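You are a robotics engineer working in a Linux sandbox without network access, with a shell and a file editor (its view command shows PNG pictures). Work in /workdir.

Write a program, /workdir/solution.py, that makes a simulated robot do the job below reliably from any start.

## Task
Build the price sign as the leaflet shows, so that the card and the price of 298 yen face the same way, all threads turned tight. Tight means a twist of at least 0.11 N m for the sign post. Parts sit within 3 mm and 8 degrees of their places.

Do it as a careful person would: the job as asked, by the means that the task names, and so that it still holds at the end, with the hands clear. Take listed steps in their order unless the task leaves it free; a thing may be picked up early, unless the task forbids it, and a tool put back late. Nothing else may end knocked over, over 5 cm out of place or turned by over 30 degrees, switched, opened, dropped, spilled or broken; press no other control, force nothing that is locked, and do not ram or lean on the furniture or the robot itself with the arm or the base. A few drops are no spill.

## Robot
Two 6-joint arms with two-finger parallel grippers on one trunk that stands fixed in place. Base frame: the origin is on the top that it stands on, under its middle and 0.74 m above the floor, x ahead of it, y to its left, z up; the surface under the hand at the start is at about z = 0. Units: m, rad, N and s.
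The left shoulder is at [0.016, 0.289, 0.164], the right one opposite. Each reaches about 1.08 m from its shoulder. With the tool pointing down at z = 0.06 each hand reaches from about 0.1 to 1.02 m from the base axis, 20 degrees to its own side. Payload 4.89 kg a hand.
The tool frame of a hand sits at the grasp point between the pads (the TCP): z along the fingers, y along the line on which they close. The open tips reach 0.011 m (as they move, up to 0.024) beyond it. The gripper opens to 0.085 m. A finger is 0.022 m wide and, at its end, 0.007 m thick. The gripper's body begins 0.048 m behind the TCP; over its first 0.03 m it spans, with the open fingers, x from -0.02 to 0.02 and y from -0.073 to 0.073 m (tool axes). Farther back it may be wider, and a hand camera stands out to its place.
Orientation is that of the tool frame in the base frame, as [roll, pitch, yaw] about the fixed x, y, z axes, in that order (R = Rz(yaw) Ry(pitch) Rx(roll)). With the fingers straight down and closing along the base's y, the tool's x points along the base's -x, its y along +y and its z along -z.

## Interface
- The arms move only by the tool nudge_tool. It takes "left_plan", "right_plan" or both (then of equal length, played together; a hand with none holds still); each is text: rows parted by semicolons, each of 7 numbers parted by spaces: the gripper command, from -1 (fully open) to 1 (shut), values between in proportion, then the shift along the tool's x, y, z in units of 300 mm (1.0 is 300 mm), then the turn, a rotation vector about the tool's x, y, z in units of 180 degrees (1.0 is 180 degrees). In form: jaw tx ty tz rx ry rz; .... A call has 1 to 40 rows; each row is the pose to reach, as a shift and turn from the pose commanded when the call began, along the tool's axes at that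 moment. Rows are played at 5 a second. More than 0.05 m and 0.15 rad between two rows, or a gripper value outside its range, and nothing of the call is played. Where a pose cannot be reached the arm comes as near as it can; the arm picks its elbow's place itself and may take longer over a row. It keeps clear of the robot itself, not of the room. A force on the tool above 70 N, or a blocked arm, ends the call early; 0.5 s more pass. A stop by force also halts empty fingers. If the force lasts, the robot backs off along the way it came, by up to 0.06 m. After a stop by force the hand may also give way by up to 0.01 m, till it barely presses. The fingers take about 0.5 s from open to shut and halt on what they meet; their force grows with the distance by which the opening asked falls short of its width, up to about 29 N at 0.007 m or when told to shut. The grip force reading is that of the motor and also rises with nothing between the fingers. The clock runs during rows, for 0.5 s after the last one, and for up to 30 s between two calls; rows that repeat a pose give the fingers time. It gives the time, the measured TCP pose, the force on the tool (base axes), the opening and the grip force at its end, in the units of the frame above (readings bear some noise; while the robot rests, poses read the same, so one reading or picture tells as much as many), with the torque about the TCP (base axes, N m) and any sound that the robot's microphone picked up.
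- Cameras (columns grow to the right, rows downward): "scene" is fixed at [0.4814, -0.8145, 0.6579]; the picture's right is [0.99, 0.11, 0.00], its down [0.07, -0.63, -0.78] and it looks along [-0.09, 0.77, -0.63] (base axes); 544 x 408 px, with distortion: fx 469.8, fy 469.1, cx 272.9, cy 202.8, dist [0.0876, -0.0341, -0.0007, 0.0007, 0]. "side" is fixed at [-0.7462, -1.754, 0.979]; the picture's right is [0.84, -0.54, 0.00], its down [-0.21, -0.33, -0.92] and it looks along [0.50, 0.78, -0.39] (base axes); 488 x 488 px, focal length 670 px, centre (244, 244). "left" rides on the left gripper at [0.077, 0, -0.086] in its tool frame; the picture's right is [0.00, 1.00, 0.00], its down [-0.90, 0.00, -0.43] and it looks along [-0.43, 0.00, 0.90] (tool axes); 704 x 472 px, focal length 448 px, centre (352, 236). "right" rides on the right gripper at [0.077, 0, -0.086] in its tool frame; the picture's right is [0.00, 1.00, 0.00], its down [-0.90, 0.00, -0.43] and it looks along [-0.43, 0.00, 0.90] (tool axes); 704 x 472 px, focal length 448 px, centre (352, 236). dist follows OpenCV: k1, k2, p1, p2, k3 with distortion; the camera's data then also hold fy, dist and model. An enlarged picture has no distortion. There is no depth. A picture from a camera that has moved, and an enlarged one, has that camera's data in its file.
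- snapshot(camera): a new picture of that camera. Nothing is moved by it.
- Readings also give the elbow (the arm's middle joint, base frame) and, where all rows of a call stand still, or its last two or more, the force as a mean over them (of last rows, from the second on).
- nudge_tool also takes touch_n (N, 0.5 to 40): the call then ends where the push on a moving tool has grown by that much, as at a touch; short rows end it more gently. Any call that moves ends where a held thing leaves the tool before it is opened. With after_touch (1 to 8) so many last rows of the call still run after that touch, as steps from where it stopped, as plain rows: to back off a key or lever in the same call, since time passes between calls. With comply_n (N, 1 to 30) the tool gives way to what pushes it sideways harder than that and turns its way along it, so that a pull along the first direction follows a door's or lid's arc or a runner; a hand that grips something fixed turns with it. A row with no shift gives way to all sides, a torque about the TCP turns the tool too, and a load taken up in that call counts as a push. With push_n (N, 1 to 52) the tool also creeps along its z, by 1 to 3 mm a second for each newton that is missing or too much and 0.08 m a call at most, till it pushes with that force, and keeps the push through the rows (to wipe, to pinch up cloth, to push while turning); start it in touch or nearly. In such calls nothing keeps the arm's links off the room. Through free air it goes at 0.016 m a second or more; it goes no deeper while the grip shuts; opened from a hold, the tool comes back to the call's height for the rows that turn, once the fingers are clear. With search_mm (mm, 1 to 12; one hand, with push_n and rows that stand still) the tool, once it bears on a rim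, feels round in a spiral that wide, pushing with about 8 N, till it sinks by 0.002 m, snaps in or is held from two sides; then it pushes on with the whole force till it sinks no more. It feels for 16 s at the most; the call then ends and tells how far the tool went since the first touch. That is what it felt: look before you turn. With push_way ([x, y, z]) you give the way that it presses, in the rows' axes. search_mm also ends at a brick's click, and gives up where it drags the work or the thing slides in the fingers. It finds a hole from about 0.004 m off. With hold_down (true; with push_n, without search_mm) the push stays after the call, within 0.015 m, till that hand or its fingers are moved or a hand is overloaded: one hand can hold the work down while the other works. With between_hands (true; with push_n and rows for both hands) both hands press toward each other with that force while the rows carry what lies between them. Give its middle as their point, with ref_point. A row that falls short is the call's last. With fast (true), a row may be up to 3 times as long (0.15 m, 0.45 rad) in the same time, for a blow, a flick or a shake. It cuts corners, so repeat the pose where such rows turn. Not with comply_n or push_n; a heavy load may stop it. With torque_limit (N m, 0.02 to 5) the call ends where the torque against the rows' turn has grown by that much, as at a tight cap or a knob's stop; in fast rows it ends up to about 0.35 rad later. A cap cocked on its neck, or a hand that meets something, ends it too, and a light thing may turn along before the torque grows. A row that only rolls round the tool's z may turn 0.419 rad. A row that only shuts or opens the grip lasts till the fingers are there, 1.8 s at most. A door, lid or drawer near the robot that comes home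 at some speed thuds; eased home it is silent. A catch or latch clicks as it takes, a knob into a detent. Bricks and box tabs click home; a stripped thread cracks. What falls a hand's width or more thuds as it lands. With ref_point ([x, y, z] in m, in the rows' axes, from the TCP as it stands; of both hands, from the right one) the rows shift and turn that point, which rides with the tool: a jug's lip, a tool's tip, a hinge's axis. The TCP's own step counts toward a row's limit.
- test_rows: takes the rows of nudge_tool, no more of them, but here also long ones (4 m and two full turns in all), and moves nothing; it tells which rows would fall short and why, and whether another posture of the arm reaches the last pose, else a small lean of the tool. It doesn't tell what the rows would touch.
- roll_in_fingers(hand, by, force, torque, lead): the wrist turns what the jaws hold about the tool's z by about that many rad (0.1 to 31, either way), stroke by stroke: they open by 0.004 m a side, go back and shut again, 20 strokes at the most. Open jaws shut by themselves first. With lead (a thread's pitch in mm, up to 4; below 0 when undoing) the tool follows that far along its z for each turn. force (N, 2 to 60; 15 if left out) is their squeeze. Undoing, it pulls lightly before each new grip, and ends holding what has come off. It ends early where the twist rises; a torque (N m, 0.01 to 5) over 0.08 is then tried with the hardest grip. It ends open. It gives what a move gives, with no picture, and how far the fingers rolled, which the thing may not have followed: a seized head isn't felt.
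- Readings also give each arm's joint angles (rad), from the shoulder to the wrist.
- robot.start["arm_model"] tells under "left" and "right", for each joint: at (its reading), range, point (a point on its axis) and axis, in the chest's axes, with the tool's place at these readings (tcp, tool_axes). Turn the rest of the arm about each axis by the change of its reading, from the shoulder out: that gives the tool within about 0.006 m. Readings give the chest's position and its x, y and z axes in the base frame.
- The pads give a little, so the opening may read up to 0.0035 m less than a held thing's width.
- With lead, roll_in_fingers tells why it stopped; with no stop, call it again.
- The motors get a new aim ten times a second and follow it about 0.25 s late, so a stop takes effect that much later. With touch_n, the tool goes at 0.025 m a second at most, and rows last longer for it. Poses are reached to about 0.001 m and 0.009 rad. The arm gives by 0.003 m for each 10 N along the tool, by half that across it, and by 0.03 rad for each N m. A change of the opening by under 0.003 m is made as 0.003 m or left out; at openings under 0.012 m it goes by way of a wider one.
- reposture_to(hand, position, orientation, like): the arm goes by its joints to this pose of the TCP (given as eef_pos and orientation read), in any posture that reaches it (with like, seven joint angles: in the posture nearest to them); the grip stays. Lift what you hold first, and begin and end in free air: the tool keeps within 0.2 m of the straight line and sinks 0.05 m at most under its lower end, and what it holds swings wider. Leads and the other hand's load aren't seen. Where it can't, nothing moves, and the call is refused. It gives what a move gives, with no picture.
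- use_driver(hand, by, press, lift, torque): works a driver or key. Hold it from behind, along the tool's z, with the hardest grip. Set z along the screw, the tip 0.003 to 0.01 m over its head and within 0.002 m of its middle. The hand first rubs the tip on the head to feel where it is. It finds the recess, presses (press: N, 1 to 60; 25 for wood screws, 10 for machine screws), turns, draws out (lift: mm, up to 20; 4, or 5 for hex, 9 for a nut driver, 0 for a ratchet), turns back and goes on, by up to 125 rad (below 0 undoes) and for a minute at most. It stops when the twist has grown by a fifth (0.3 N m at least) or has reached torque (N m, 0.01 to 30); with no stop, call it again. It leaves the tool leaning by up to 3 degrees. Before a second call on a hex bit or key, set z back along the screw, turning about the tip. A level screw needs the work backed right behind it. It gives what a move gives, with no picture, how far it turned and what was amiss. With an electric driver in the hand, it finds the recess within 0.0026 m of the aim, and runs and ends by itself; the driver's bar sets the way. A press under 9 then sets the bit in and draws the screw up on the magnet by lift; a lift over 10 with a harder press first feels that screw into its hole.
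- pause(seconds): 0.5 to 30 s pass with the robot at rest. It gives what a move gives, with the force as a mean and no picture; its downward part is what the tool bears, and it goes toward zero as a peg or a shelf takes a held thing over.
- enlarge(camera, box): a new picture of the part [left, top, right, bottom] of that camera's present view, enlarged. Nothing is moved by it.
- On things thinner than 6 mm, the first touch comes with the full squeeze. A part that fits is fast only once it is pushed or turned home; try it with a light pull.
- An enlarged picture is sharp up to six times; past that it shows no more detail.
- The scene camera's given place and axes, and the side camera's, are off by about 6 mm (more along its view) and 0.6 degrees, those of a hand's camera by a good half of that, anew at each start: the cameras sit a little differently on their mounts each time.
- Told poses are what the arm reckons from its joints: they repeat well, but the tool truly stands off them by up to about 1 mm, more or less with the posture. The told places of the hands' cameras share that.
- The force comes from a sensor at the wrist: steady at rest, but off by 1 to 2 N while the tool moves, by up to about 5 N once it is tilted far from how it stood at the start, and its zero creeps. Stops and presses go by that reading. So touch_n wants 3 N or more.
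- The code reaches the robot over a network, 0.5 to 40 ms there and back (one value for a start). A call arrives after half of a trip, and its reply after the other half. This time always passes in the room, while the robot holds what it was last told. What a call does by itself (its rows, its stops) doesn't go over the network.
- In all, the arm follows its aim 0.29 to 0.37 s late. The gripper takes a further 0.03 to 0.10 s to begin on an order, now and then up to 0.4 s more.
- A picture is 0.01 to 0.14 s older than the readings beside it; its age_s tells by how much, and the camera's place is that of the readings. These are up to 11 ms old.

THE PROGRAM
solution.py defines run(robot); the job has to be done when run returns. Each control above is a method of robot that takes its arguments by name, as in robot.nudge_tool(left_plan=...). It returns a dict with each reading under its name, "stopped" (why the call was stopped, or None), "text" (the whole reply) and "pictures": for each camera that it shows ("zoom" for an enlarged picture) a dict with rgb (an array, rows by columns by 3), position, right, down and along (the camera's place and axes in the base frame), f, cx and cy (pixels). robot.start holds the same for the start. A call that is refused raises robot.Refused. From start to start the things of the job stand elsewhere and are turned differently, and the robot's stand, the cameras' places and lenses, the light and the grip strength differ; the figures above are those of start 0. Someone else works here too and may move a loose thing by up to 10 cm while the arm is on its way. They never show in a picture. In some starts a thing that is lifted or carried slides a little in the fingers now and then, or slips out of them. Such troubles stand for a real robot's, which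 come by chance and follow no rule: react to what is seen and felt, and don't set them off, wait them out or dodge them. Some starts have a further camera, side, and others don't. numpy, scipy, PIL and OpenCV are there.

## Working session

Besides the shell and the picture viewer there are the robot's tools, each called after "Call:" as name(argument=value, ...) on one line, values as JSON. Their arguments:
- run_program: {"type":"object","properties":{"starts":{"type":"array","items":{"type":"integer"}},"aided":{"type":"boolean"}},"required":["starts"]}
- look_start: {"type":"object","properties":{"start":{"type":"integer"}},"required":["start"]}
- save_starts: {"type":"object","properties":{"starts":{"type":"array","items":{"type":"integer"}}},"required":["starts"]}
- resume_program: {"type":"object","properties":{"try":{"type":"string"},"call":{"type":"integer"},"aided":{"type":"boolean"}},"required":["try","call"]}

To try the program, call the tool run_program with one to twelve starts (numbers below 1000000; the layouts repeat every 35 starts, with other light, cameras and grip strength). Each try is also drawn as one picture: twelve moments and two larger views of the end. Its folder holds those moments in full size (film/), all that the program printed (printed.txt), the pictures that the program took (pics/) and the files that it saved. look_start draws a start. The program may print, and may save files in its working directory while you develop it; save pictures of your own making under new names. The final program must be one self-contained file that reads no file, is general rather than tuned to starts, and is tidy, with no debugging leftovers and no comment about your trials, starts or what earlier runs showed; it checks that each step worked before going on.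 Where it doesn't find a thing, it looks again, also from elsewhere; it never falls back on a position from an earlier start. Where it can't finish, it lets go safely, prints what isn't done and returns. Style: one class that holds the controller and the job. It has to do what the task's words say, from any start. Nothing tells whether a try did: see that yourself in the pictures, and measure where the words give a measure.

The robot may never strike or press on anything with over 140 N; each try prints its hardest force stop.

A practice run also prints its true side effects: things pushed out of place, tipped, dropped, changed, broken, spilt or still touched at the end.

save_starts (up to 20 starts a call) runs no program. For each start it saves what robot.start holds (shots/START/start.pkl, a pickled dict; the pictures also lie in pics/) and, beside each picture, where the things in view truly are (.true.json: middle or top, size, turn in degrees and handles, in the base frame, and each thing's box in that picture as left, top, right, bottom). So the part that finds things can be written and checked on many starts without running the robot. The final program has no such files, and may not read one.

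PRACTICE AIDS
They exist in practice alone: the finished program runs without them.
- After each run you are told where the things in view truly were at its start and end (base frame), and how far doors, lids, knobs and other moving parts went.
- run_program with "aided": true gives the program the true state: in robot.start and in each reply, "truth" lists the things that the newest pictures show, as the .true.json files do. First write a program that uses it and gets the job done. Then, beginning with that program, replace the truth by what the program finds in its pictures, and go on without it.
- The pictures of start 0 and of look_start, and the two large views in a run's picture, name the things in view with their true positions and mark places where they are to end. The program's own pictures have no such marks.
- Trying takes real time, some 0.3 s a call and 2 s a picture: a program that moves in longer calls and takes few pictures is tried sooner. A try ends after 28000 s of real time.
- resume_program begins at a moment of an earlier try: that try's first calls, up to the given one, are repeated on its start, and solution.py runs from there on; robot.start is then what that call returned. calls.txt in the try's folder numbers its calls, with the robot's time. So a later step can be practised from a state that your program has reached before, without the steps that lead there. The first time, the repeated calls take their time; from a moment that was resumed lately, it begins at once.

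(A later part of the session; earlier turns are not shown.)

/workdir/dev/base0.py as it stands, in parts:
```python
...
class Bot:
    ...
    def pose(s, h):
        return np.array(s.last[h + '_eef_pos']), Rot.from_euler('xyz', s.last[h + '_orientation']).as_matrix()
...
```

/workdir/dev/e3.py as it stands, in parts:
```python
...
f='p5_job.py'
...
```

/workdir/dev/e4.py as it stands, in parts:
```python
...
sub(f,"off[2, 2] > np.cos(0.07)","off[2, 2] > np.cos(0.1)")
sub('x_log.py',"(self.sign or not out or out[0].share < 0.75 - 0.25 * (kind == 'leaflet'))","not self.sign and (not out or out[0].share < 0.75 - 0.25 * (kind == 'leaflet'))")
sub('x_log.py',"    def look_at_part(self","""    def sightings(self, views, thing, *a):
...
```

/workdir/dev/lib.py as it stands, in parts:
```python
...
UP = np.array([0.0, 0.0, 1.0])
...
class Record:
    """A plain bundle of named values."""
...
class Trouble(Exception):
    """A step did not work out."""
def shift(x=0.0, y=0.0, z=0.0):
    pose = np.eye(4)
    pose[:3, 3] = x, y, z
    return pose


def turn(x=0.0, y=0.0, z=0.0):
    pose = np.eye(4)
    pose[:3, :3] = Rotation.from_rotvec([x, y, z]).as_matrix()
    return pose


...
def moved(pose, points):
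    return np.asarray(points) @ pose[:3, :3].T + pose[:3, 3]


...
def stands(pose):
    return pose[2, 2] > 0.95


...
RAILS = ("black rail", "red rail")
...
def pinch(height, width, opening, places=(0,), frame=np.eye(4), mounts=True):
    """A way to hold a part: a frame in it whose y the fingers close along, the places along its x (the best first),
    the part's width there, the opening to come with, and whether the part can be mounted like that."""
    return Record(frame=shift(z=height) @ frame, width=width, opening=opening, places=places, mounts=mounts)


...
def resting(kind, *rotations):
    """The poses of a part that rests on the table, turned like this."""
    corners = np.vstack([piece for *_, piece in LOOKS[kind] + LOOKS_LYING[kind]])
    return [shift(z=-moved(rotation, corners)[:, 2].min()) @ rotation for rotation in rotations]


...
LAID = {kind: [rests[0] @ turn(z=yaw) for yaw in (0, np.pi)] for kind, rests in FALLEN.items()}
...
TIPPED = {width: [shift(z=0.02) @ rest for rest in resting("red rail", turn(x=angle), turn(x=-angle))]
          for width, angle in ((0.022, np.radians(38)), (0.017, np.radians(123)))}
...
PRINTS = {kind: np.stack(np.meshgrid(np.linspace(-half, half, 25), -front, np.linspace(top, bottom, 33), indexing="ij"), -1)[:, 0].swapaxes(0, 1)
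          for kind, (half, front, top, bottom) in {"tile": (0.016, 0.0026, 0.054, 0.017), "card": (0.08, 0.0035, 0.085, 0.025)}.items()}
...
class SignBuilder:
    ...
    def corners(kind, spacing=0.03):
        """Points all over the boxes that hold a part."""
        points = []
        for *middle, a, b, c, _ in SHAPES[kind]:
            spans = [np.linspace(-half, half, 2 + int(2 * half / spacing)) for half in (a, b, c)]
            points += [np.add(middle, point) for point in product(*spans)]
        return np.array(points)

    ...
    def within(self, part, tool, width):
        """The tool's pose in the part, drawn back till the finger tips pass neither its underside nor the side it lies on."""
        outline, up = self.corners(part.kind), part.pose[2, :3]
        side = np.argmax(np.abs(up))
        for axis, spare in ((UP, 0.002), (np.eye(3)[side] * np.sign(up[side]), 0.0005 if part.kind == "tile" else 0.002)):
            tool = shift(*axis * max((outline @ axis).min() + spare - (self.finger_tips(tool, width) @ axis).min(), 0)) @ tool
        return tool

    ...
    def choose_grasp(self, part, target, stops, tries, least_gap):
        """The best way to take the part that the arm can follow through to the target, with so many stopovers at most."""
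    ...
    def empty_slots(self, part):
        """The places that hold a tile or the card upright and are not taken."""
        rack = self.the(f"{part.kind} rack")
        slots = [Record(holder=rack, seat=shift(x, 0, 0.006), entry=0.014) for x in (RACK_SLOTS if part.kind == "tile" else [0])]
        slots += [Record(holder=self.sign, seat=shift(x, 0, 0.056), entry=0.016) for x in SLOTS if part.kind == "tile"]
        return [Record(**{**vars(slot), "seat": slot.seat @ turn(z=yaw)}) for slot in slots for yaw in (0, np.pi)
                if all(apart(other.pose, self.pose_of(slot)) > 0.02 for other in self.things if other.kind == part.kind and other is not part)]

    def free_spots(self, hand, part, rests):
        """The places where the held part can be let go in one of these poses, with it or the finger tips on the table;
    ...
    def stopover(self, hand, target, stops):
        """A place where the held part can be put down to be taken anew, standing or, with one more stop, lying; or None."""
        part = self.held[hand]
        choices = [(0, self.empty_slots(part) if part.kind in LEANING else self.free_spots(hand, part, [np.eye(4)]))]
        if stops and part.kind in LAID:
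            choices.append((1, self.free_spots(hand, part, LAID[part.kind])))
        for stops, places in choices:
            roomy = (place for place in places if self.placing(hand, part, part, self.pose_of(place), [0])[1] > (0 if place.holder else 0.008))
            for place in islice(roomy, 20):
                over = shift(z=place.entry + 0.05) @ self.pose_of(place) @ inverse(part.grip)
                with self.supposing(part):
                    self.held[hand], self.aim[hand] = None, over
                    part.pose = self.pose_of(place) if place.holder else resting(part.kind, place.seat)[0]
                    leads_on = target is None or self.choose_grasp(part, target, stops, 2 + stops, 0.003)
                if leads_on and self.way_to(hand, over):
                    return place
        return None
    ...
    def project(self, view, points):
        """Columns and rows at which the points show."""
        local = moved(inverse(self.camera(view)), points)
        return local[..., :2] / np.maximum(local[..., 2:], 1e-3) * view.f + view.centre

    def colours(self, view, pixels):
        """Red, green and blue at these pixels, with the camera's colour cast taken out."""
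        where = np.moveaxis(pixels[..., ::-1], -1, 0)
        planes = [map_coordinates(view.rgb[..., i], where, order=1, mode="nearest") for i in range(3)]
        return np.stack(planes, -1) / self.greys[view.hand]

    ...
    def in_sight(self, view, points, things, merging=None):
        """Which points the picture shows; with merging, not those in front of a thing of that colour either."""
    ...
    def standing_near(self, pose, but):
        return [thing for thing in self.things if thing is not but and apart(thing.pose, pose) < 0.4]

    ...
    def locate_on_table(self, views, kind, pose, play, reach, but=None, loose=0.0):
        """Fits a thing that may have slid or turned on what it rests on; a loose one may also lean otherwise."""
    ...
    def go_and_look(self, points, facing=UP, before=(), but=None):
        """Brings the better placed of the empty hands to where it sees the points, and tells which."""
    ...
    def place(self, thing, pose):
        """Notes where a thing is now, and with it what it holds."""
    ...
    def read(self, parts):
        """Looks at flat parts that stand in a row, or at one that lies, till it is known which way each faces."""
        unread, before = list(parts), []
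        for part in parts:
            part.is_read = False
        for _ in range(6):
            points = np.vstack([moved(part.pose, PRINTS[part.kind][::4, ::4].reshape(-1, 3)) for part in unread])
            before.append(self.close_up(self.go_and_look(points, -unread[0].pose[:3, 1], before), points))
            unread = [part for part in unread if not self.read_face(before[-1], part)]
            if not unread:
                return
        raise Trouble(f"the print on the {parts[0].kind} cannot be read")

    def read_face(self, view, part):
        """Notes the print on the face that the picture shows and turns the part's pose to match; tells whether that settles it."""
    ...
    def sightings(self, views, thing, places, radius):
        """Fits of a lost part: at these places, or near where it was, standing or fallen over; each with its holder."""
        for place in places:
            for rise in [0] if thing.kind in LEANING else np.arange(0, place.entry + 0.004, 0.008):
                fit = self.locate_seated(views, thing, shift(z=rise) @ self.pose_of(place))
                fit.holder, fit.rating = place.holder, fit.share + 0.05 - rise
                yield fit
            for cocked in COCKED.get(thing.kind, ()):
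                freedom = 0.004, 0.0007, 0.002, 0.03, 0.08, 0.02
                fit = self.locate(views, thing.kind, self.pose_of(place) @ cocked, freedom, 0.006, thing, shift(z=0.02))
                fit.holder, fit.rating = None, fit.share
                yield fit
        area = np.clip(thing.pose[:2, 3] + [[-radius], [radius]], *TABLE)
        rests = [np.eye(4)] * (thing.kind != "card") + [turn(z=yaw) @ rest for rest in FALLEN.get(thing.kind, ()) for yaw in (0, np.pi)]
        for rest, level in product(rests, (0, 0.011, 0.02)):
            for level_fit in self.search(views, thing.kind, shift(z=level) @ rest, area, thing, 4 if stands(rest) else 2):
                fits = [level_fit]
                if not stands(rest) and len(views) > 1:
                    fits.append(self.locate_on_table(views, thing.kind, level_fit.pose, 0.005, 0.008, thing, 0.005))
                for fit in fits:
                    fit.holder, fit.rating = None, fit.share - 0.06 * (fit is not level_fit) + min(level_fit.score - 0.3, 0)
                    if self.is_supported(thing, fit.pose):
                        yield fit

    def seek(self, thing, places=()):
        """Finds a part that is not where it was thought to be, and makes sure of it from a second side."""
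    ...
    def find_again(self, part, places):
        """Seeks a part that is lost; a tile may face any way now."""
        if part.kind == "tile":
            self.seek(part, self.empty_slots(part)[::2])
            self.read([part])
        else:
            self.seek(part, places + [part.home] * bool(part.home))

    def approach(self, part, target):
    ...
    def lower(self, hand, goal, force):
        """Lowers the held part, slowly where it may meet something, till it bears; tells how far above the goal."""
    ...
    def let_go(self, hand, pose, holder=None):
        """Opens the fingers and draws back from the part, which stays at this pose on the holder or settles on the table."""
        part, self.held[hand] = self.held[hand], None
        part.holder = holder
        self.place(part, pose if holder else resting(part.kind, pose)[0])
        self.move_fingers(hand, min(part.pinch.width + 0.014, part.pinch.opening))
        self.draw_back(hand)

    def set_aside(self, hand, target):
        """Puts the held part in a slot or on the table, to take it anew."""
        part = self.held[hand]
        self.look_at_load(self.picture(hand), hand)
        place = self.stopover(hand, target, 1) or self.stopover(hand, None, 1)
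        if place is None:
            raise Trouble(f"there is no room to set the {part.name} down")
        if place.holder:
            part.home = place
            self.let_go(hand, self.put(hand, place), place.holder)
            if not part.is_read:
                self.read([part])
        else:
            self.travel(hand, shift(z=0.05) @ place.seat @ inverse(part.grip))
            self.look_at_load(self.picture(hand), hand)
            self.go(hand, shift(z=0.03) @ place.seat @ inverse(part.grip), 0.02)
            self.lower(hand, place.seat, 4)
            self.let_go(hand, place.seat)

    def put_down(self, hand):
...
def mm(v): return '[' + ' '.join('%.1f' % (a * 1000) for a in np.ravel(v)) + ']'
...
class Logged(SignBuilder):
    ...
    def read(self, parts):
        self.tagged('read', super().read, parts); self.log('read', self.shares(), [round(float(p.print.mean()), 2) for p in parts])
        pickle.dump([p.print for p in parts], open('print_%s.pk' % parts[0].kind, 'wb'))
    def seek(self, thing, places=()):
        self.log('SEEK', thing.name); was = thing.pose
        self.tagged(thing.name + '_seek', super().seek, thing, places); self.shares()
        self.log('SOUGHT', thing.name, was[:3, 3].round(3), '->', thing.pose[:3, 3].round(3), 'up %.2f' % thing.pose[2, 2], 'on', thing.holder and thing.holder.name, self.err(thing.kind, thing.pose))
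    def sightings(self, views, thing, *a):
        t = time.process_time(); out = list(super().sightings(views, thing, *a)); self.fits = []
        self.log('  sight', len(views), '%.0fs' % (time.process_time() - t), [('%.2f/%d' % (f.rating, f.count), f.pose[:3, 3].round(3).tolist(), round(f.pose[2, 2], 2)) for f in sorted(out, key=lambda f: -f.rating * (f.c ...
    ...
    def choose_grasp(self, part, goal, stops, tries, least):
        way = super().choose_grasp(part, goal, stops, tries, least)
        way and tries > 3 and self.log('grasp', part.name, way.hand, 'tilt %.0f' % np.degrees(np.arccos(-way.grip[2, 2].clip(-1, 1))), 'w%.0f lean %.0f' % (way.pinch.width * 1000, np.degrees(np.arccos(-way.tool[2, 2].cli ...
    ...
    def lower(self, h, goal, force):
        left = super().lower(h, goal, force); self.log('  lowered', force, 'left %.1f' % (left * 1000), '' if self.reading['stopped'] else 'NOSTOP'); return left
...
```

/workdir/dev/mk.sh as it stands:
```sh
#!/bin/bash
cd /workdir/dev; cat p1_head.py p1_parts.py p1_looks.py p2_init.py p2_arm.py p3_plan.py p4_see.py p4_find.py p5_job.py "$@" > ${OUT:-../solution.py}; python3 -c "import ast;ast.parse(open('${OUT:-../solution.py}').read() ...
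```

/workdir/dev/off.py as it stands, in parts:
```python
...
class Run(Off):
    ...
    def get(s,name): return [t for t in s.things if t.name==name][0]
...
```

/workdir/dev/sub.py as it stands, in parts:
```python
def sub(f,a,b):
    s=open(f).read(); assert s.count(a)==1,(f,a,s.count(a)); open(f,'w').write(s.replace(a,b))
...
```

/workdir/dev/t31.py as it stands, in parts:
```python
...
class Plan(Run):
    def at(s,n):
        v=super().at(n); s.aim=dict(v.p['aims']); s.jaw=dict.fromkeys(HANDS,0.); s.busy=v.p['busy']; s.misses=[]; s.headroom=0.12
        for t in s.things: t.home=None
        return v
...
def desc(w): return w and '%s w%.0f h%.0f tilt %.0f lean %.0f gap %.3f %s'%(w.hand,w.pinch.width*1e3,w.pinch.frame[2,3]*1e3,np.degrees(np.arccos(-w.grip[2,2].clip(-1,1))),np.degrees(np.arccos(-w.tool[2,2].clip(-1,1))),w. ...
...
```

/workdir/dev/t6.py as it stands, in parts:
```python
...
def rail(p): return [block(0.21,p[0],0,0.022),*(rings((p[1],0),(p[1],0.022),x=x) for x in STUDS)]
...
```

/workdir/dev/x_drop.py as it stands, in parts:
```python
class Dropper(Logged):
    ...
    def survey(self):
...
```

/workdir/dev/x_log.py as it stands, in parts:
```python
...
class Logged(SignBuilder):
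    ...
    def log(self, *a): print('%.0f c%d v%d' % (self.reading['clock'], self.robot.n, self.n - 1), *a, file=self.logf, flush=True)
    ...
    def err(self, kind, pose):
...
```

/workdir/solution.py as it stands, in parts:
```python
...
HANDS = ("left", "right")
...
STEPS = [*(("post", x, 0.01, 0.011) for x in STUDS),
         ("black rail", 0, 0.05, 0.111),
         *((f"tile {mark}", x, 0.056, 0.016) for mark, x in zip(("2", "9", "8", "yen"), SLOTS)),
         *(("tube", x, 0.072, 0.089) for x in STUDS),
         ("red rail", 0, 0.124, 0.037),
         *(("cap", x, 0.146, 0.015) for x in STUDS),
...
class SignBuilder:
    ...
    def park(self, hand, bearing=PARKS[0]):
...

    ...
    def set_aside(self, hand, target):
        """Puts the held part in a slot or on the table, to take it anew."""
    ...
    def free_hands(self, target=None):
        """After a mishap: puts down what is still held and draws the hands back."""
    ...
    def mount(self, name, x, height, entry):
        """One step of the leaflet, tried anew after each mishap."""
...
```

```bash
cd /workdir/dev; python - <<'E'
from sub import *
sub('p4_find.py','''        """Looks at flat parts that stand in a row, or at one that lies, till it is known which way each faces."""
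        unread, before = list(parts), []
''','''        """Looks at flat parts that stand in a row, or at a part that has fallen, till it is known which way each faces."""
        unread, before = list(parts), []
        front, read_face = (UP, self.read_slots) if parts[0].kind in RAILS else ((0, -1, 0), self.read_print)
''')
sub('p4_find.py','''self.go_and_look(points, -unread[0].pose[:3, 1], before), points))
            unread = [part for part in unread if not self.read_face(before[-1], part)]''','''self.go_and_look(points, unread[0].pose[:3, :3] @ front, before), points))
            unread = [part for part in unread if not read_face(before[-1], part)]''')
sub('p4_find.py','''        raise Trouble(f"the print on the {parts[0].kind} cannot be read")

    def read_face(self, view, part):''','''        raise Trouble(f"it cannot be seen which way the {parts[0].kind} faces")

    def read_slots(self, view, rail):
        """Turns the rail's pose over if the side taken for its top has no slots; tells whether the picture shows that side."""
        fitted = Record(kind=rail.kind, pose=self.locate_on_table([view], rail.kind, rail.pose, 0.002, 0.004, rail).pose)
        top = moved(fitted.pose, PRINTS[rail.kind])
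        seen = self.in_sight(view, top.reshape(-1, 3), self.standing_near(rail.pose, rail) + [fitted]).reshape(top.shape[:2]).all(0)
        rail.is_read = seen.sum() > 11
        if rail.is_read:
            rows = self.colours(view, self.project(view, top[:, seen]))[..., 0].mean(1)
            if rows[4:9].min() > 0.9 * min(rows[:3].max(), rows[-3:].max()):
                self.place(rail, rail.pose @ shift(z=0.022) @ turn(x=np.pi))
        return rail.is_read

    def read_print(self, view, part):''')
sub('p4_find.py','''                if not stands(rest) and len(views) > 1:''','''                if (not stands(rest) or thing.kind in RAILS) and len(views) > 1:''')
sub('p5_job.py','''        """Seeks a part that is lost; a tile may face any way now."""
        if part.kind == "tile":
            self.seek(part, self.empty_slots(part)[::2])
            self.read([part])
        else:
            self.seek(part, places + [part.home] * bool(part.home))
''','''        """Seeks a part that is lost; it may face any way now."""
        self.seek(part, self.empty_slots(part)[::2] if part.kind == "tile" else places + [part.home] * bool(part.home))
        if part.kind in PRINTS:
            self.read([part])
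''')
sub('p5_job.py','''            self.lower(hand, place.seat, 4)
            self.let_go(hand, place.seat)
''','''            self.lower(hand, resting(part.kind, place.seat)[0], 4)
            self.let_go(hand, place.seat)
            if part.kind in RAILS and not stands(part.pose):
                self.find_again(part, [])
''')
sub('p3_plan.py','''        if stops and part.kind in LAID:
''','''        if part.kind in RAILS and part.grip[2, 2] > -0.4:
            choices, target = [(0, self.free_spots(hand, part, TIPPED[part.pinch.width]))], None
        elif stops and part.kind in LAID:
''')
sub('p3_plan.py','''        """The tool's pose in the part, drawn back till the finger tips pass neither its underside nor the side it lies on."""
        outline, up = self.corners(part.kind), part.pose[2, :3]
        side = np.argmax(np.abs(up))
        for axis, spare in ((UP, 0.002), (np.eye(3)[side] * np.sign(up[side]), 0.0005 if part.kind == "tile" else 0.002)):
''','''        """The tool's pose in the part, drawn back till the finger tips pass neither its underside nor the side it lies on;
        a fallen rail is held by its upper half, so that it can be tipped over."""
        outline, up = self.corners(part.kind), part.pose[2, :3]
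        side = np.argmax(np.abs(up))
        under = 0.0005 if part.kind == "tile" else 0.0125 if part.kind in RAILS and not stands(part.pose) else 0.002
        for axis, spare in ((UP, 0.002), (np.eye(3)[side] * np.sign(up[side]), under)):
''')
sub('x_log.py',"""[round(float(p.print.mean()), 2) for p in parts])
        pickle.dump([p.print for p in parts], open('print_%s.pk' % parts[0].kind, 'wb'))""","""[round(float(p.print.mean()), 2) if hasattr(p, 'print') else 'up %.2f' % p.pose[2, 2] for p in parts])""")
E
OUT=lib.py ./mk.sh x_log.py; cat t31.py t33.py dry.py
```

```text
from off import *
class Plan(Run):
    def at(s,n):
        v=super().at(n); s.aim=dict(v.p['aims']); s.jaw=dict.fromkeys(HANDS,0.); s.busy=v.p['busy']; s.misses=[]; s.headroom=0.12
        for t in s.things: t.home=None
        return v
    def opening(s,h): return 0.04
    def target(s,name): st=next(x for x in STEPS if x[0]==name); return Record(holder=s.sign,seat=shift(st[1],0,st[2]),entry=st[3])
def desc(w): return w and '%s w%.0f h%.0f tilt %.0f lean %.0f gap %.3f %s'%(w.hand,w.pinch.width*1e3,w.pinch.frame[2,3]*1e3,np.degrees(np.arccos(-w.grip[2,2].clip(-1,1))),np.degrees(np.arccos(-w.tool[2,2].clip(-1,1))),w.gap,'direct' if w.direct else '')
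if __name__=='__main__':
    r=Plan('026_start16'); r.at(65); p=r.get('tile yen'); T=r.target('tile yen'); print(p.pose[:3,2],p.pose[:3,3])
    ways=list(islice(r.rated_grasps(p,r.pose_of(T)),16)); print(len(r.grasps(p)),len(ways))
    for w in ways[:16:2]:
        with r.supposing(p):
            h=w.hand; r.suppose_parked(h,w.park); r.held[h],r.aim[h]=p,shift(z=0.03)@w.tool; p.grip,p.pinch=w.grip,w.pinch
            spots=list(islice(r.free_spots(h,p,[FALLEN['tile'][0]@turn(z=y) for y in (0,np.pi)]),200)); roomy=[x for x in spots if r.placing(h,p,p,x.seat,[0])[1]>0.008]
            print(desc(w),len(spots),len(roomy),max([r.placing(h,p,p,x.seat,[0])[1] for x in spots[:40]],default=0))
from t31 import *
import sys
for run,name,ns in (('027_start0','tile 9',(53,54,55)),('027_start0','tile 9',(58,59)),('027_start12','tile 2',(43,44)),('027_start12','tile 2',(43,44,45,46,47)),('027_start18','tile 2',(38,39,40)),('027_start20','tile 8',(47,48,49,50)),('027_start15','tile 8',(45,46))):
    r=Plan(run); vs=[r.at(n) for n in ns]; p=r.get(name); t=time.time()
    places=[pl for pl in r.empty_slots(p)[::2] if apart(r.pose_of(pl),p.pose)<0.25]
    fits=sorted([f for f in r.sightings(vs,p,places,0.15+0.04*len(vs)) if f.count>25],key=lambda f:-f.rating)
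    tr=[x for v in vs for x in v.truth if x.name==name]
    print(run,len(vs),len(places),'%.0fs'%(time.time()-t),tr and (tr[-1].centre,round(tr[-1].tilt)))
    if not tr or not fits: continue
    d=lambda f:np.linalg.norm(moved(f.pose,[0,0,.028])-tr[-1].centre)
    for f in [fits[0]]+[f for f in fits if d(f)>0.015][:1]: print('    %.2f/%d'%(f.rating,f.count),'err %.1f'%(d(f)*1e3),'tilt %.0f'%np.degrees(np.arccos(f.pose[2,2])),f.holder and f.holder.name)
    r.place(p,fits[0].pose); p.holder=fits[0].holder
    T=r.target(name); print('    ',desc(not stands(p.pose) and r.choose_grasp(p,T,1,8,0) or r.choose_grasp(p,T,2,16,-0.02)))
    p.pose=p.pose@shift(z=0.056)@turn(y=np.pi);  print('     flipped',desc(r.choose_grasp(p,T,1,8,0) or r.choose_grasp(p,T,2,16,-0.02)))
"""Kinematic dry run of the planner on the saved layouts."""
import sys,time,pickle,os; sys.path[:0]=['/workdir/dev']
from lib import *
import lib
from truth import things
FOOT=pickle.load(open('/workdir/dev/foot.pkl','rb'))
class Dry(SignBuilder):
    def __init__(s,st):
        s.st=st; s.reading=pickle.load(open(f'/workdir/shots/{st}/start.pkl','rb'))
        s.aim={h:SignBuilder.tool(s,h) for h in HANDS}; s.tool=lambda h:s.aim[h]
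        super().__init__(Record(start=s.reading,Refused=KeyError)); s.t=0; s.notes=[]; lib.print=lambda m:"is built" in m or s.notes.append("!"+m); s.swing=0
    def opening(s,h): return s.held[h].pinch.width if s.held[h] else (1-s.jaw[h])/2*FULL_OPENING
    def play(s,h,poses,**o):
        s.t+=len(poses)*0.2+0.6; s.aim[h]=poses[-1]
        if s.held[h]: s.held[h].pose=s.aim[h]@s.held[h].grip
    def lower(s,h,goal,f): s.play(h,[shift(z=0.004*(s.held[h].kind=='post' and abs(goal[2,3]-0.01)<1e-4))@goal@inverse(s.held[h].grip)]); return 0
    def picture(s,h,window=None): return s.view_from(h,s.aim[h],s.aim[OTHER[h]],0.085)
    def look_at_part(s,*a): return True
    confirm=straighten=read=check_seat=run_down=seek=look_at_part
    def on_card(s,view,goal,*a): return goal
    def look_at_load(s,v,h):
        p=s.held[h]
        if s.swing and p.kind in RAILS and not hasattr(p,'swung'): P=shift(z=0.016); p.grip=p.grip@P@turn(y=s.swing)@inverse(P); p.swung=1; p.pose=s.aim[h]@p.grip
        return p.kind not in (*RAILS,'card')
    def locate_with_load(s,v,h,f,r): return Record(share=1.0*(f[2]==0),pose=h.pose)
    def find_load(s,*a): s.sided=True; return Record(share=0)
    def second_look(s,h,*a):
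        s.sided=False; super().second_look(h,*a)
        if not s.sided: s.notes.append('noside '+s.held[h].name)
    def mean_twist(s,*a): s.tw=getattr(s,'tw',0)+0.3; return s.tw
    def sleeve_grip(s,post):
        h,b,tool=super().sleeve_grip(post); g=min(s.work_gap(h,s.about(post,-a)@tool,0.045,s.park_pose(OTHER[h],b),post) for a in (0,0.3,0.6))
        if g<0.003: s.notes.append('sleeve %.3f'%g)
        return h,b,tool
    def survey(s):
        for h in HANDS: s.aim[h]=s.park_pose(h,-0.9)
        L=[t for t in map(true_thing,things(s.st)) if t]; T={t.name:t for t in L}
        s.sign=s.add('foot',FOOT.get(s.st,flat(0.33,0.03,0,-np.pi/2))); s.headroom=0.12
        rack=s.add('tile rack',T['tile 8'].pose@shift(z=-0.006)); cr=s.add('card rack',T['card'].pose@shift(z=-0.006))
        posts=[t for t in L if t.kind=='post']; d=posts[1].pose[:2,3]-posts[0].pose[:2,3]
        pb=s.add('peg block',flat(*(posts[0].pose[:2,3]+d/2),0,np.arctan2(d[1],d[0])))
        for t in L:
            if t.kind in ('post','tube','cap','flag','leaflet',*RAILS): s.add(t.kind,t.pose,pb if t.kind=='post' else None,0.014)
        for x,m in zip(RACK_SLOTS,["yen","5","8","2","9"]): s.add('tile',rack.pose@shift(x,0,0.006),rack,0.014).name='tile '+m
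        s.add('card',cr.pose@shift(z=0.006),cr,0.014)
    def why(s,w,part):
        g=part.pose@inverse(w.grip); h=w.hand; o=w.pinch.opening; out=[]
        for nm,t in (('at',g),('up',shift(z=0.03)@g),('off',s.stand_off(g))):
            a=s.arm_shape(h,t); gr=s.hand_shape(t,o); sp=np.vstack([gr,a.far]); ot=s.park_pose(OTHER[h],w.park); b=s.arm_shape(OTHER[h],ot); mv=np.vstack([a.near[9:],a.middle,a.far,gr]); H=sp[:,2]-sp[:,3]
            out+=[(s.gap_between(sp,a.near)-0.033,nm+'-self'),(s.gap_between(gr[-3:],a.middle)-0.01,nm+'-cam'),(s.gap_between(mv,TRUNK)-0.01,nm+'-trunk'),(s.gap_between(mv,np.vstack([b.near,b.middle,b.far]))-0.05,nm+'-other'),(H[FINGER_BEADS:].min()-0.008,nm+'-table')]
            out+=[((s.distance_to(x,sp[:,:3])-sp[:,3]).min()-0.003-0.012*(x.kind=='leaflet'),nm+'-'+x.name) for x in s.things if x is not part]
        return min(out)[1]
    def choose_grasp(s,part,goal,stops,tries,least):
        w=super().choose_grasp(part,goal,stops,tries,least)
        if tries<4 or not w: return w
        tl=np.degrees(np.arccos(-w.grip[2,2].clip(-1,1)))
        if not w.direct or w.gap<0.001 or w.park<-2: s.notes.append('%s:%s%.0f%s%s'%(part.name,w.hand[0]+'B'*(w.park<-2),tl,'' if w.direct else ' ASIDE',' gap %.3f %s'%(w.gap,s.why(w,part)) if w.gap<0.001 else ''))
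        return w
if __name__=='__main__':
  for st in map(int,sys.argv[2:]):
    d=Dry(st); t0=time.time(); d.swing=float(sys.argv[1])
    try: d.build(); r='ok'
    except Trouble as e: r='FAIL '+str(e)
    n=[x for i,x in enumerate(d.notes) if x not in d.notes[:i]]
    print(st,r,'cpu %.0f'%(time.time()-t0),'; '.join(n),flush=True)
```

```bash
cd /workdir/dev; cat > t45.py <<'E'
from t31 import *
for run,name,ns in (('029_start144','red rail',(109,110)),('029_start144','red rail',(109,110,111)),('029_start149','red rail',(90,91)),('029_start149','red rail',(90,91,92)),('029_start155','black rail',(31,32)),('029_start155','black rail',(31,32,33)),('029_start155','black rail',(69,70)),('029_start157','red rail',(137,138,139)),('029_start157','black rail',(40,41)),('029_start151','black rail',(31,32))):
    r=Plan(run); vs=[r.at(n) for n in ns]; p=r.get(name); t=time.time(); T=r.target(name)
    fits=sorted([f for f in r.sightings(vs,p,[T],0.15+0.04*len(vs)) if f.count>25],key=lambda f:-f.rating)
    tr=[x for v in vs for x in v.truth if x.name==name]
    print(run,len(vs),'%.0fs'%(time.time()-t),tr and round(tr[-1].tilt),[('%.2f/%d'%(f.rating,f.count),'up %.2f'%f.pose[2,2],tr and mm(moved(f.pose,[0,0,.011])-tr[-1].centre)) for f in [fits[0]]+[f for f in fits if abs(f.pose[2,2]-fits[0].pose[2,2])>0.5][:1]])
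    if len(ns)<3: continue
    r.place(p,fits[0].pose); p.holder=None
    for k in (0,1):
        if not stands(p.pose):
            t=time.time(); w=r.choose_grasp(p,T,1,8,0); print('    ',desc(w),'%.0fs'%(time.time()-t))
        p.pose=p.pose@shift(z=0.022)@turn(x=np.pi)
E
python t45.py
```

```text
029_start144 2 7s 90 [('1.00/182', 'up 0.00', '[0.3 0.4 -0.5]'), ('0.42/182', 'up 0.97', '[0.7 0.1 -1.6]')]
029_start144 3 9s 90 [('1.00/264', 'up 0.00', '[0.3 0.3 -0.5]'), ('0.48/263', 'up 0.96', '[0.6 0.1 -1.4]')]
     right w22 h11 tilt 90 lean 0 gap 0.025  1s
     right w22 h11 tilt 90 lean 0 gap 0.021  1s
029_start149 2 7s 90 [('0.99/190', 'up 0.00', '[-0.3 -0.5 -0.5]'), ('0.51/187', 'up 1.00', '[-0.7 -0.4 -2.0]')]
029_start149 3 10s 90 [('0.99/320', 'up 0.00', '[-0.2 -0.4 -0.5]'), ('0.54/320', 'up 0.98', '[-0.1 -0.6 -0.6]')]
     left w22 h11 tilt 90 lean 0 gap 0.033  1s
     left w22 h11 tilt 90 lean 0 gap 0.033  1s
029_start155 2 15s 90 [('0.85/164', 'up 0.00', '[-0.9 -0.4 -0.5]'), ('0.41/169', 'up 1.00', '[-3.7 -0.3 -2.0]')]
029_start155 3 19s 90 [('0.75/294', 'up 0.00', '[0.3 -0.8 -0.5]'), ('0.41/301', 'up 1.00', '[1.0 0.3 -2.0]')]
     left w22 h11 tilt 90 lean 9 gap 0.032  1s
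     left w22 h11 tilt 90 lean 9 gap 0.032  1s
029_start155 2 17s 90 [('0.88/240', 'up 0.00', '[-0.7 0.0 -0.5]'), ('0.72/238', 'up 1.00', '[0.4 0.0 -2.0]')]
029_start157 3 9s [] [('0.92/249', 'up 1.00', []), ('0.36/253', 'up 0.08', [])]
     right w17 h16 tilt 180 lean 0 gap 0.004  2s
029_start157 2 9s 0 [('0.97/237', 'up 1.00', '[0.1 -0.5 0.0]'), ('0.68/239', 'up 0.00', '[0.7 -4.0 1.5]')]
029_start151 2 12s 0 [('0.91/267', 'up 1.00', '[0.7 0.1 0.0]'), ('0.55/266', 'up 0.00', '[-2.4 -1.3 1.5]')]
```

```bash
cd /workdir/dev; cat > x_rails.py <<'E'
class Finished(Exception): pass
class Rails(Logged):
    left = 0
    def put(self, hand, place):
        if place.holder is not self.sign: return super().put(hand, place)
        self.log('RECOVERED', self.err(self.held[hand].kind, self.held[hand].pose))
        if not self.left:
            self.set_aside(hand, None); raise Finished
        self.left -= 1; self.armed = True
        return super().put(hand, place)
    def build(self):
        self.survey(); self.todo = []
        for step in STEPS:
            if step[0] in RAILS:
                self.left = 3
                try: self.mount(*step)
                except Finished: pass
                except self.mishaps as m: self.log('TROUBLE gave up', m); self.free_hands()
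        for hand in HANDS: self.park(hand)
Logged = Rails
E
./mk.sh x_log.py x_drop.py x_rails.py; python -c "import ast;ast.parse(open('/workdir/solution.py').read())"; cat mk.sh; sed -n '/v5[2-4] /p' ../runs/029_start157/log.txt | cut -c1-150
```

```text
#!/bin/bash
cd /workdir/dev; cat p1_head.py p1_parts.py p1_looks.py p2_init.py p2_arm.py p3_plan.py p4_see.py p4_find.py p5_job.py "$@" > ${OUT:-../solution.py}; python3 -c "import ast;ast.parse(open('${OUT:-../solution.py}').read())"
718 c229 v52 read 0.97/60 [0.0]
718 c229 v52 grasp tile 2 left tilt 90 w56 lean 15 gap 0.005 ASIDE
737 c233 v53   look ok 0.86/66 [-1.1 -0.0] true-est [0.9 -2.3 -0.1] tilt 75
739 c235 v54   look ok 0.68/66 [-1.8 -0.3] true-est [2.3 -2.1 0.5] tilt 75
742 c237 v54   STOP stopped in row 1 (left hand): the force on the tool passed its limit at 70 N (the readings are from after the 
742 c237 v54 TROUBLE tile 2: the tile 2 is not between the fingers
748 c240 v54 SEEK tile 2
748 c240 v54 SEEKHOLDER tile rack
```

Call:
run_program(starts=[175,178,181,184,187,190,193,196], aided=true)

```text
start 175: the program ran to its end; ended at 555 s after 190 calls; force stops 1, the hardest at 70 N; side effects: none; picture: runs/030_start175/film.png
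truly, at the start (base frame, m): spacer tube middle [0.399, -0.116, 0.026], turned -67.0 degrees; red end cap middle [0.259, -0.307, 0.013], turned 79.0 degrees; spacer tube middle [0.276, -0.398, 0.026], turned -49.0 degrees; red end cap middle [0.441, -0.404, 0.013], turned 87.0 degrees; black price rail middle [0.102, 0.205, 0.011], turned -38.0 degrees; red card rail middle [0.159, -0.022, 0.011], turned -102.0 degrees; yen tile middle [0.288, 0.361, 0.034], turned -102.0 degrees; eight tile middle [0.267, 0.263, 0.034], turned -102.0 degrees; two tile middle [0.257, 0.214, 0.034], turned -102.0 degrees; nine tile middle [0.246, 0.165, 0.034], turned -102.0 degrees; croquette card middle [0.494, 0.186, 0.051], turned -94.0 degrees; orange offer flag middle [0.199, -0.269, 0.033], turned -168.0 degrees; sign post middle [0.376, -0.266, 0.088], turned 77.0 degrees; sign post middle [0.357, -0.343, 0.088], turned 77.0 degrees; card rack middle [0.495, 0.186, 0.01], turned -94.0 degrees; price sign leaflet middle [0.603, -0.205, 0.133], turned -94.0 degrees
truly, at the end (base frame, m): spacer tube middle [0.399, -0.116, 0.026], turned -67.0 degrees; red end cap middle [0.259, -0.307, 0.013], turned 79.0 degrees; spacer tube middle [0.276, -0.398, 0.026], turned -49.0 degrees; red end cap middle [0.441, -0.404, 0.013], turned 87.0 degrees; black price rail middle [0.4, 0.24, 0.011], turned 90.0 degrees; red card rail middle [0.2, -0.039, 0.011], turned 90.0 degrees; yen tile middle [0.288, 0.361, 0.034], turned -102.0 degrees; eight tile middle [0.267, 0.263, 0.034], turned -102.0 degrees; two tile middle [0.257, 0.214, 0.034], turned -102.0 degrees; nine tile middle [0.246, 0.165, 0.034], turned -102.0 degrees; croquette card middle [0.494, 0.186, 0.051], turned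 -94.0 degrees; orange offer flag middle [0.199, -0.269, 0.033], turned -168.0 degrees; sign post middle [0.376, -0.266, 0.088], turned 77.0 degrees; sign post middle [0.357, -0.343, 0.088], turned 77.0 degrees; tasting cup middle [0.294, -0.83, 0.025], turned 90.0 degrees; tasting cup middle [0.376, -0.83, 0.025], turned 90.0 degrees

start 178: the program ran to its end; ended at 1140 s after 311 calls; force stops 0; side effects: sign rail card was dropped, not set down; sign rail price was dropped, not set down; picture: runs/030_start178/film.png
truly, at the start (base frame, m): spacer tube middle [0.116, -0.267, 0.026], turned -95.0 degrees; red end cap middle [0.295, -0.352, 0.013], turned -152.0 degrees; spacer tube middle [0.266, -0.266, 0.026], turned -77.0 degrees; red end cap middle [0.318, -0.274, 0.013], turned -94.0 degrees; black price rail middle [0.176, -0.096, 0.011], turned -105.0 degrees; red card rail middle [0.266, -0.118, 0.011], turned -95.0 degrees; yen tile middle [0.236, 0.382, 0.034], turned -95.0 degrees; eight tile middle [0.228, 0.282, 0.034], turned -95.0 degrees; two tile middle [0.224, 0.233, 0.034], turned -95.0 degrees; nine tile middle [0.22, 0.183, 0.034], turned -95.0 degrees; croquette card middle [0.385, 0.273, 0.051], turned -122.0 degrees; orange offer flag middle [0.201, -0.287, 0.033], turned -91.0 degrees; sign post middle [0.383, -0.208, 0.088], turned 90.0 degrees; sign post middle [0.383, -0.288, 0.088], turned 90.0 degrees; price sign leaflet middle [0.617, -0.12, 0.133], turned -91.0 degrees; card rack middle [0.386, 0.273, 0.01], turned -122.0 degrees
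truly, at the end (base frame, m):

start 181: the program ran to its end; ended at 688 s after 226 calls; force stops 0; side effects: sign rail card was dropped, not set down; sign rail price was dropped, not set down; picture: runs/030_start181/film.png
truly, at the start (base frame, m): spacer tube middle [0.306, -0.256, 0.026], turned 98.0 degrees; red end cap middle [0.439, -0.278, 0.013], turned -178.0 degrees; spacer tube middle [0.371, -0.331, 0.026], turned -123.0 degrees; red end cap middle [0.294, -0.094, 0.013], turned -112.0 degrees; black price rail middle [0.241, 0.335, 0.011], turned -87.0 degrees; red card rail middle [0.445, 0.189, 0.011], turned -86.0 degrees; yen tile middle [0.35, 0.526, 0.034], turned -92.0 degrees; eight tile middle [0.346, 0.426, 0.034], turned -92.0 degrees; two tile middle [0.344, 0.376, 0.034], turned -92.0 degrees; nine tile middle [0.342, 0.326, 0.034], turned -92.0 degrees; croquette card middle [0.436, 0.429, 0.051], turned -87.0 degrees; orange offer flag middle [0.294, -0.323, 0.033], turned -50.0 degrees; sign post middle [0.414, -0.134, 0.088], turned 114.0 degrees; sign post middle [0.446, -0.207, 0.088], turned 114.0 degrees; price sign leaflet middle [0.639, -0.103, 0.133], turned -87.0 degrees; peg block middle [0.43, -0.17, 0.012], turned -66.0 degrees
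truly, at the end (base frame, m): spacer tube middle [0.306, -0.256, 0.026], turned 98.0 degrees; red end cap middle [0.439, -0.278, 0.013], turned -178.0 degrees; spacer tube middle [0.371, -0.331, 0.026], turned -123.0 degrees; red end cap middle [0.294, -0.094, 0.013], turned -112.0 degrees; black price rail middle [0.2, 0.0, 0.011], turned 90.0 degrees; red card rail middle [0.48, -0.4, 0.011], turned 0.0 degrees; yen tile middle [0.35, 0.526, 0.034], turned -92.0 degrees; eight tile middle [0.346, 0.426, 0.034], turned -92.0 degrees; two tile middle [0.344, 0.376, 0.034], turned -92.0 degrees; nine tile middle [0.342, 0.326, 0.034], turned -92.0 degrees; croquette card middle [0.436, 0.429, 0.051], turned -87.0 degrees; orange offer flag middle [0.294, -0.323, 0.033], turned -50.0 degrees; sign post middle [0.414, -0.134, 0.088], turned 114.0 degrees; sign post middle [0.446, -0.207, 0.088], turned 114.0 degrees; tasting cup middle [0.344, -0.68, 0.025], turned 90.0 degrees; clay teapot middle [0.193, -0.807, 0.032], turned 0.0 degrees

start 184: the program ran to its end; ended at 7004 s after 614 calls; force stops 0; side effects: none; picture: runs/030_start184/film.png
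truly, at the start (base frame, m): spacer tube middle [0.202, -0.014, 0.026], turned 139.0 degrees; red end cap middle [0.315, -0.358, 0.013], turned 141.0 degrees; spacer tube middle [0.192, 0.098, 0.026], turned 144.0 degrees; red end cap middle [0.252, -0.319, 0.013], turned 135.0 degrees; black price rail middle [0.163, 0.254, 0.011], turned 74.0 degrees; red card rail middle [0.27, -0.062, 0.011], turned -88.0 degrees; yen tile middle [0.302, 0.479, 0.034], turned -83.0 degrees; eight tile middle [0.314, 0.38, 0.034], turned -83.0 degrees; two tile middle [0.321, 0.33, 0.034], turned -83.0 degrees; nine tile middle [0.327, 0.28, 0.034], turned -83.0 degrees; croquette card middle [0.517, 0.216, 0.051], turned -124.0 degrees; orange offer flag middle [0.368, -0.391, 0.033], turned -65.0 degrees; sign post middle [0.394, -0.176, 0.088], turned 71.0 degrees; sign post middle [0.368, -0.251, 0.088], turned 71.0 degrees; price sign leaflet middle [0.586, -0.178, 0.133], turned -94.0 degrees; card rack middle [0.518, 0.216, 0.01], turned -124.0 degrees
truly, at the end (base frame, m): spacer tube middle [0.202, -0.014, 0.026], turned 139.0 degrees; red end cap middle [0.315, -0.358, 0.013], turned 141.0 degrees; spacer tube middle [0.192, 0.098, 0.026], turned 144.0 degrees; red end cap middle [0.252, -0.319, 0.013], turned 135.0 degrees; black price rail middle [0.273, -0.109, 0.027], turned 137.0 degrees; red card rail middle [0.234, -0.108, 0.011], turned -91.0 degrees; yen tile middle [0.302, 0.479, 0.034], turned -83.0 degrees; eight tile middle [0.314, 0.38, 0.034], turned -83.0 degrees; two tile middle [0.321, 0.33, 0.034], turned -83.0 degrees; nine tile middle [0.327, 0.28, 0.034], turned -83.0 degrees; croquette card middle [0.517, 0.216, 0.051], turned -124.0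 degrees; orange offer flag middle [0.368, -0.391, 0.033], turned -65.0 degrees; sign post middle [0.395, -0.176, 0.088], turned 71.0 degrees; sign post middle [0.368, -0.251, 0.088], turned 71.0 degrees; tasting cup middle [0.344, -0.73, 0.025], turned 90.0 degrees; tasting cup middle [0.262, -0.73, 0.025], turned 90.0 degrees

start 187: the program ran to its end; ended at 3061 s after 378 calls; force stops 0; side effects: sign rail card was dropped, not set down; sign rail price was dropped, not set down; picture: runs/030_start187/film.png
truly, at the start (base frame, m): spacer tube middle [0.346, -0.322, 0.026], turned -18.0 degrees; red end cap middle [0.152, -0.267, 0.013], turned -3.0 degrees; spacer tube middle [0.386, -0.165, 0.026], turned 23.0 degrees; red end cap middle [0.447, -0.363, 0.013], turned 4.0 degrees; black price rail middle [0.269, -0.105, 0.011], turned 98.0 degrees; red card rail middle [0.165, -0.009, 0.011], turned -82.0 degrees; yen tile middle [0.303, 0.412, 0.034], turned -85.0 degrees; eight tile middle [0.312, 0.312, 0.034], turned -85.0 degrees; two tile middle [0.316, 0.262, 0.034], turned -85.0 degrees; nine tile middle [0.32, 0.213, 0.034], turned -85.0 degrees; croquette card middle [0.432, 0.298, 0.051], turned -103.0 degrees; orange offer flag middle [0.454, -0.472, 0.033], turned 6.0 degrees; sign post middle [0.471, -0.189, 0.088], turned 92.0 degrees; sign post middle [0.473, -0.269, 0.088], turned 92.0 degrees; price sign leaflet middle [0.64, -0.259, 0.133], turned -84.0 degrees; peg block middle [0.472, -0.229, 0.012], turned -88.0 degrees
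truly, at the end (base frame, m): spacer tube middle [0.346, -0.322, 0.026], turned -18.0 degrees; red end cap middle [0.152, -0.267, 0.013], turned -3.0 degrees; spacer tube middle [0.386, -0.165, 0.026], turned 23.0 degrees; red end cap middle [0.447, -0.363, 0.013], turned 4.0 degrees; black price rail middle [0.372, -0.015, 0.021], turned 95.0 degrees; red card rail middle [0.239, -0.04, 0.011], turned -90.0 degrees; yen tile middle [0.303, 0.412, 0.034], turned -85.0 degrees; eight tile middle [0.312, 0.312, 0.034], turned -85.0 degrees; two tile middle [0.316, 0.262, 0.034], turned -85.0 degrees; nine tile middle [0.32, 0.213, 0.034], turned -85.0 degrees; croquette card middle [0.432, 0.298, 0.051], turned -103.0 degrees; orange offer flag middle [0.454, -0.472, 0.033], turned 6.0 degrees; sign post middle [0.471, -0.189, 0.088], turned 92.0 degrees; sign post middle [0.473, -0.269, 0.088], turned 92.0 degrees; tasting cup middle [0.344, -0.78, 0.025], turned 90.0 degrees; tasting cup middle [0.262, -0.78, 0.025], turned 90.0 degrees

start 190: the program ran to its end; ended at 523 s after 184 calls; force stops 0; side effects: none; picture: runs/030_start190/film.png
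truly, at the start (base frame, m): spacer tube middle [0.361, -0.338, 0.026], turned 158.0 degrees; red end cap middle [0.498, -0.169, 0.013], turned -116.0 degrees; spacer tube middle [0.508, 0.141, 0.026], turned 116.0 degrees; red end cap middle [0.233, -0.382, 0.013], turned -90.0 degrees; black price rail middle [0.196, 0.231, 0.011], turned -57.0 degrees; red card rail middle [0.203, -0.145, 0.011], turned 172.0 degrees; yen tile middle [0.34, 0.531, 0.034], turned -98.0 degrees; eight tile middle [0.326, 0.432, 0.034], turned -98.0 degrees; two tile middle [0.319, 0.382, 0.034], turned -98.0 degrees; nine tile middle [0.312, 0.333, 0.034], turned -98.0 degrees; croquette card middle [0.529, 0.37, 0.051], turned -70.0 degrees; orange offer flag middle [0.422, -0.271, 0.033], turned -166.0 degrees; sign post middle [0.429, -0.116, 0.088], turned 86.0 degrees; sign post middle [0.423, -0.196, 0.088], turned 86.0 degrees; price sign leaflet middle [0.642, -0.15, 0.133], turned -86.0 degrees; card rack middle [0.53, 0.37, 0.01], turned -70.0 degrees
truly, at the end (base frame, m): spacer tube middle [0.361, -0.338, 0.026], turned 158.0 degrees; red end cap middle [0.498, -0.169, 0.013], turned -116.0 degrees; spacer tube middle [0.574, 0.146, 0.026], turned 54.0 degrees; red end cap middle [0.233, -0.382, 0.013], turned -90.0 degrees; black price rail middle [0.24, 0.042, 0.011], turned 90.0 degrees; red card rail middle [0.16, 0.0, 0.011], turned -90.0 degrees; yen tile middle [0.34, 0.531, 0.034], turned -98.0 degrees; eight tile middle [0.326, 0.432, 0.034], turned -98.0 degrees; two tile middle [0.319, 0.382, 0.034], turned -98.0 degrees; nine tile middle [0.312, 0.333, 0.034], turned -98.0 degrees; croquette card middle [0.534, 0.371, 0.051], turned -68.0 degrees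; orange offer flag middle [0.422, -0.271, 0.033], turned -166.0 degrees; sign post middle [0.429, -0.116, 0.088], turned 86.0 degrees; sign post middle [0.423, -0.196, 0.088], turned 86.0 degrees; tasting cup middle [0.344, -0.68, 0.025], turned 90.0 degrees; clay teapot middle [0.193, -0.807, 0.032], turned 0.0 degrees

start 193: the program ran to its end; ended at 618 s after 201 calls; force stops 0; side effects: sign rail card was dropped, not set down; sign rail price was dropped, not set down; picture: runs/030_start193/film.png
truly, at the start (base frame, m): spacer tube middle [0.486, -0.385, 0.026], turned -108.0 degrees; red end cap middle [0.382, -0.251, 0.013], turned -144.0 degrees; spacer tube middle [0.353, -0.173, 0.026], turned 53.0 degrees; red end cap middle [0.15, -0.294, 0.013], turned -5.0 degrees; black price rail middle [0.181, 0.18, 0.011], turned -116.0 degrees; red card rail middle [0.217, -0.147, 0.011], turned 119.0 degrees; yen tile middle [0.338, 0.438, 0.034], turned -95.0 degrees; eight tile middle [0.33, 0.339, 0.034], turned -95.0 degrees; two tile middle [0.326, 0.289, 0.034], turned -95.0 degrees; nine tile middle [0.322, 0.239, 0.034], turned -95.0 degrees; croquette card middle [0.496, 0.26, 0.051], turned -117.0 degrees; orange offer flag middle [0.388, -0.505, 0.033], turned -148.0 degrees; sign post middle [0.468, -0.206, 0.088], turned 83.0 degrees; sign post middle [0.458, -0.286, 0.088], turned 83.0 degrees; peg block middle [0.463, -0.246, 0.012], turned -97.0 degrees; price sign leaflet middle [0.635, -0.141, 0.133], turned -96.0 degrees
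truly, at the end (base frame, m): spacer tube middle [0.486, -0.385, 0.026], turned -108.0 degrees; red end cap middle [0.382, -0.251, 0.013], turned -144.0 degrees; spacer tube middle [0.353, -0.173, 0.026], turned 53.0 degrees; red end cap middle [0.15, -0.294, 0.013], turned -5.0 degrees; black price rail middle [0.24, 0.078, 0.011], turned -90.0 degrees; red card rail middle [0.16, 0.002, 0.011], turned -90.0 degrees; yen tile middle [0.338, 0.438, 0.034], turned -95.0 degrees; eight tile middle [0.33, 0.339, 0.034], turned -95.0 degrees; two tile middle [0.326, 0.289, 0.034], turned -95.0 degrees; nine tile middle [0.322, 0.239, 0.034], turned -95.0 degrees; croquette card middle [0.498, 0.26, 0.051], turned -118.0 degrees; orange offer flag middle [0.388, -0.505, 0.033], turned -148.0 degrees; sign post middle [0.468, -0.206, 0.088], turned 83.0 degrees; sign post middle [0.458, -0.286, 0.088], turned 83.0 degrees; tasting cup middle [0.344, -0.78, 0.025], turned 90.0 degrees; tasting cup middle [0.262, -0.78, 0.025], turned 90.0 degrees

start 196: the program ran to its end; ended at 5448 s after 549 calls; force stops 0; side effects: none; picture: runs/030_start196/film.png
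truly, at the start (base frame, m): spacer tube middle [0.387, -0.502, 0.026], turned 98.0 degrees; red end cap middle [0.317, -0.153, 0.013], turned -6.0 degrees; spacer tube middle [0.254, -0.151, 0.026], turned 158.0 degrees; red end cap middle [0.283, -0.314, 0.013], turned -80.0 degrees; black price rail middle [0.244, 0.077, 0.011], turned -91.0 degrees; red card rail middle [0.178, 0.084, 0.011], turned -82.0 degrees; yen tile middle [0.346, 0.404, 0.034], turned -96.0 degrees; eight tile middle [0.336, 0.304, 0.034], turned -96.0 degrees; two tile middle [0.331, 0.254, 0.034], turned -96.0 degrees; nine tile middle [0.326, 0.205, 0.034], turned -96.0 degrees; croquette card middle [0.489, 0.328, 0.051], turned -93.0 degrees; orange offer flag middle [0.179, -0.411, 0.033], turned -119.0 degrees; sign post middle [0.423, -0.266, 0.088], turned 104.0 degrees; sign post middle [0.442, -0.344, 0.088], turned 104.0 degrees; price sign leaflet middle [0.627, -0.167, 0.133], turned -99.0 degrees; peg block middle [0.432, -0.305, 0.012], turned -76.0 degrees
truly, at the end (base frame, m): spacer tube middle [0.387, -0.502, 0.026], turned 98.0 degrees; red end cap middle [0.317, -0.153, 0.013], turned -6.0 degrees; spacer tube middle [0.254, -0.151, 0.026], turned 158.0 degrees; red end cap middle [0.283, -0.314, 0.013], turned -80.0 degrees; black price rail middle [0.344, 0.064, 0.026], turned -90.0 degrees; red card rail middle [0.381, 0.051, 0.021], turned -87.0 degrees; yen tile middle [0.346, 0.404, 0.034], turned -96.0 degrees; eight tile middle [0.336, 0.304, 0.034], turned -96.0 degrees; two tile middle [0.331, 0.254, 0.034], turned -96.0 degrees; nine tile middle [0.326, 0.205, 0.034], turned -96.0 degrees; croquette card middle [0.489, 0.328, 0.051], turned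 -93.0 degrees; orange offer flag middle [0.179, -0.411, 0.033], turned -119.0 degrees; sign post middle [0.423, -0.266, 0.088], turned 104.0 degrees; sign post middle [0.442, -0.344, 0.088], turned 104.0 degrees; tasting cup middle [0.344, -0.78, 0.025], turned 90.0 degrees; tasting cup middle [0.262, -0.78, 0.025], turned 90.0 degrees
```

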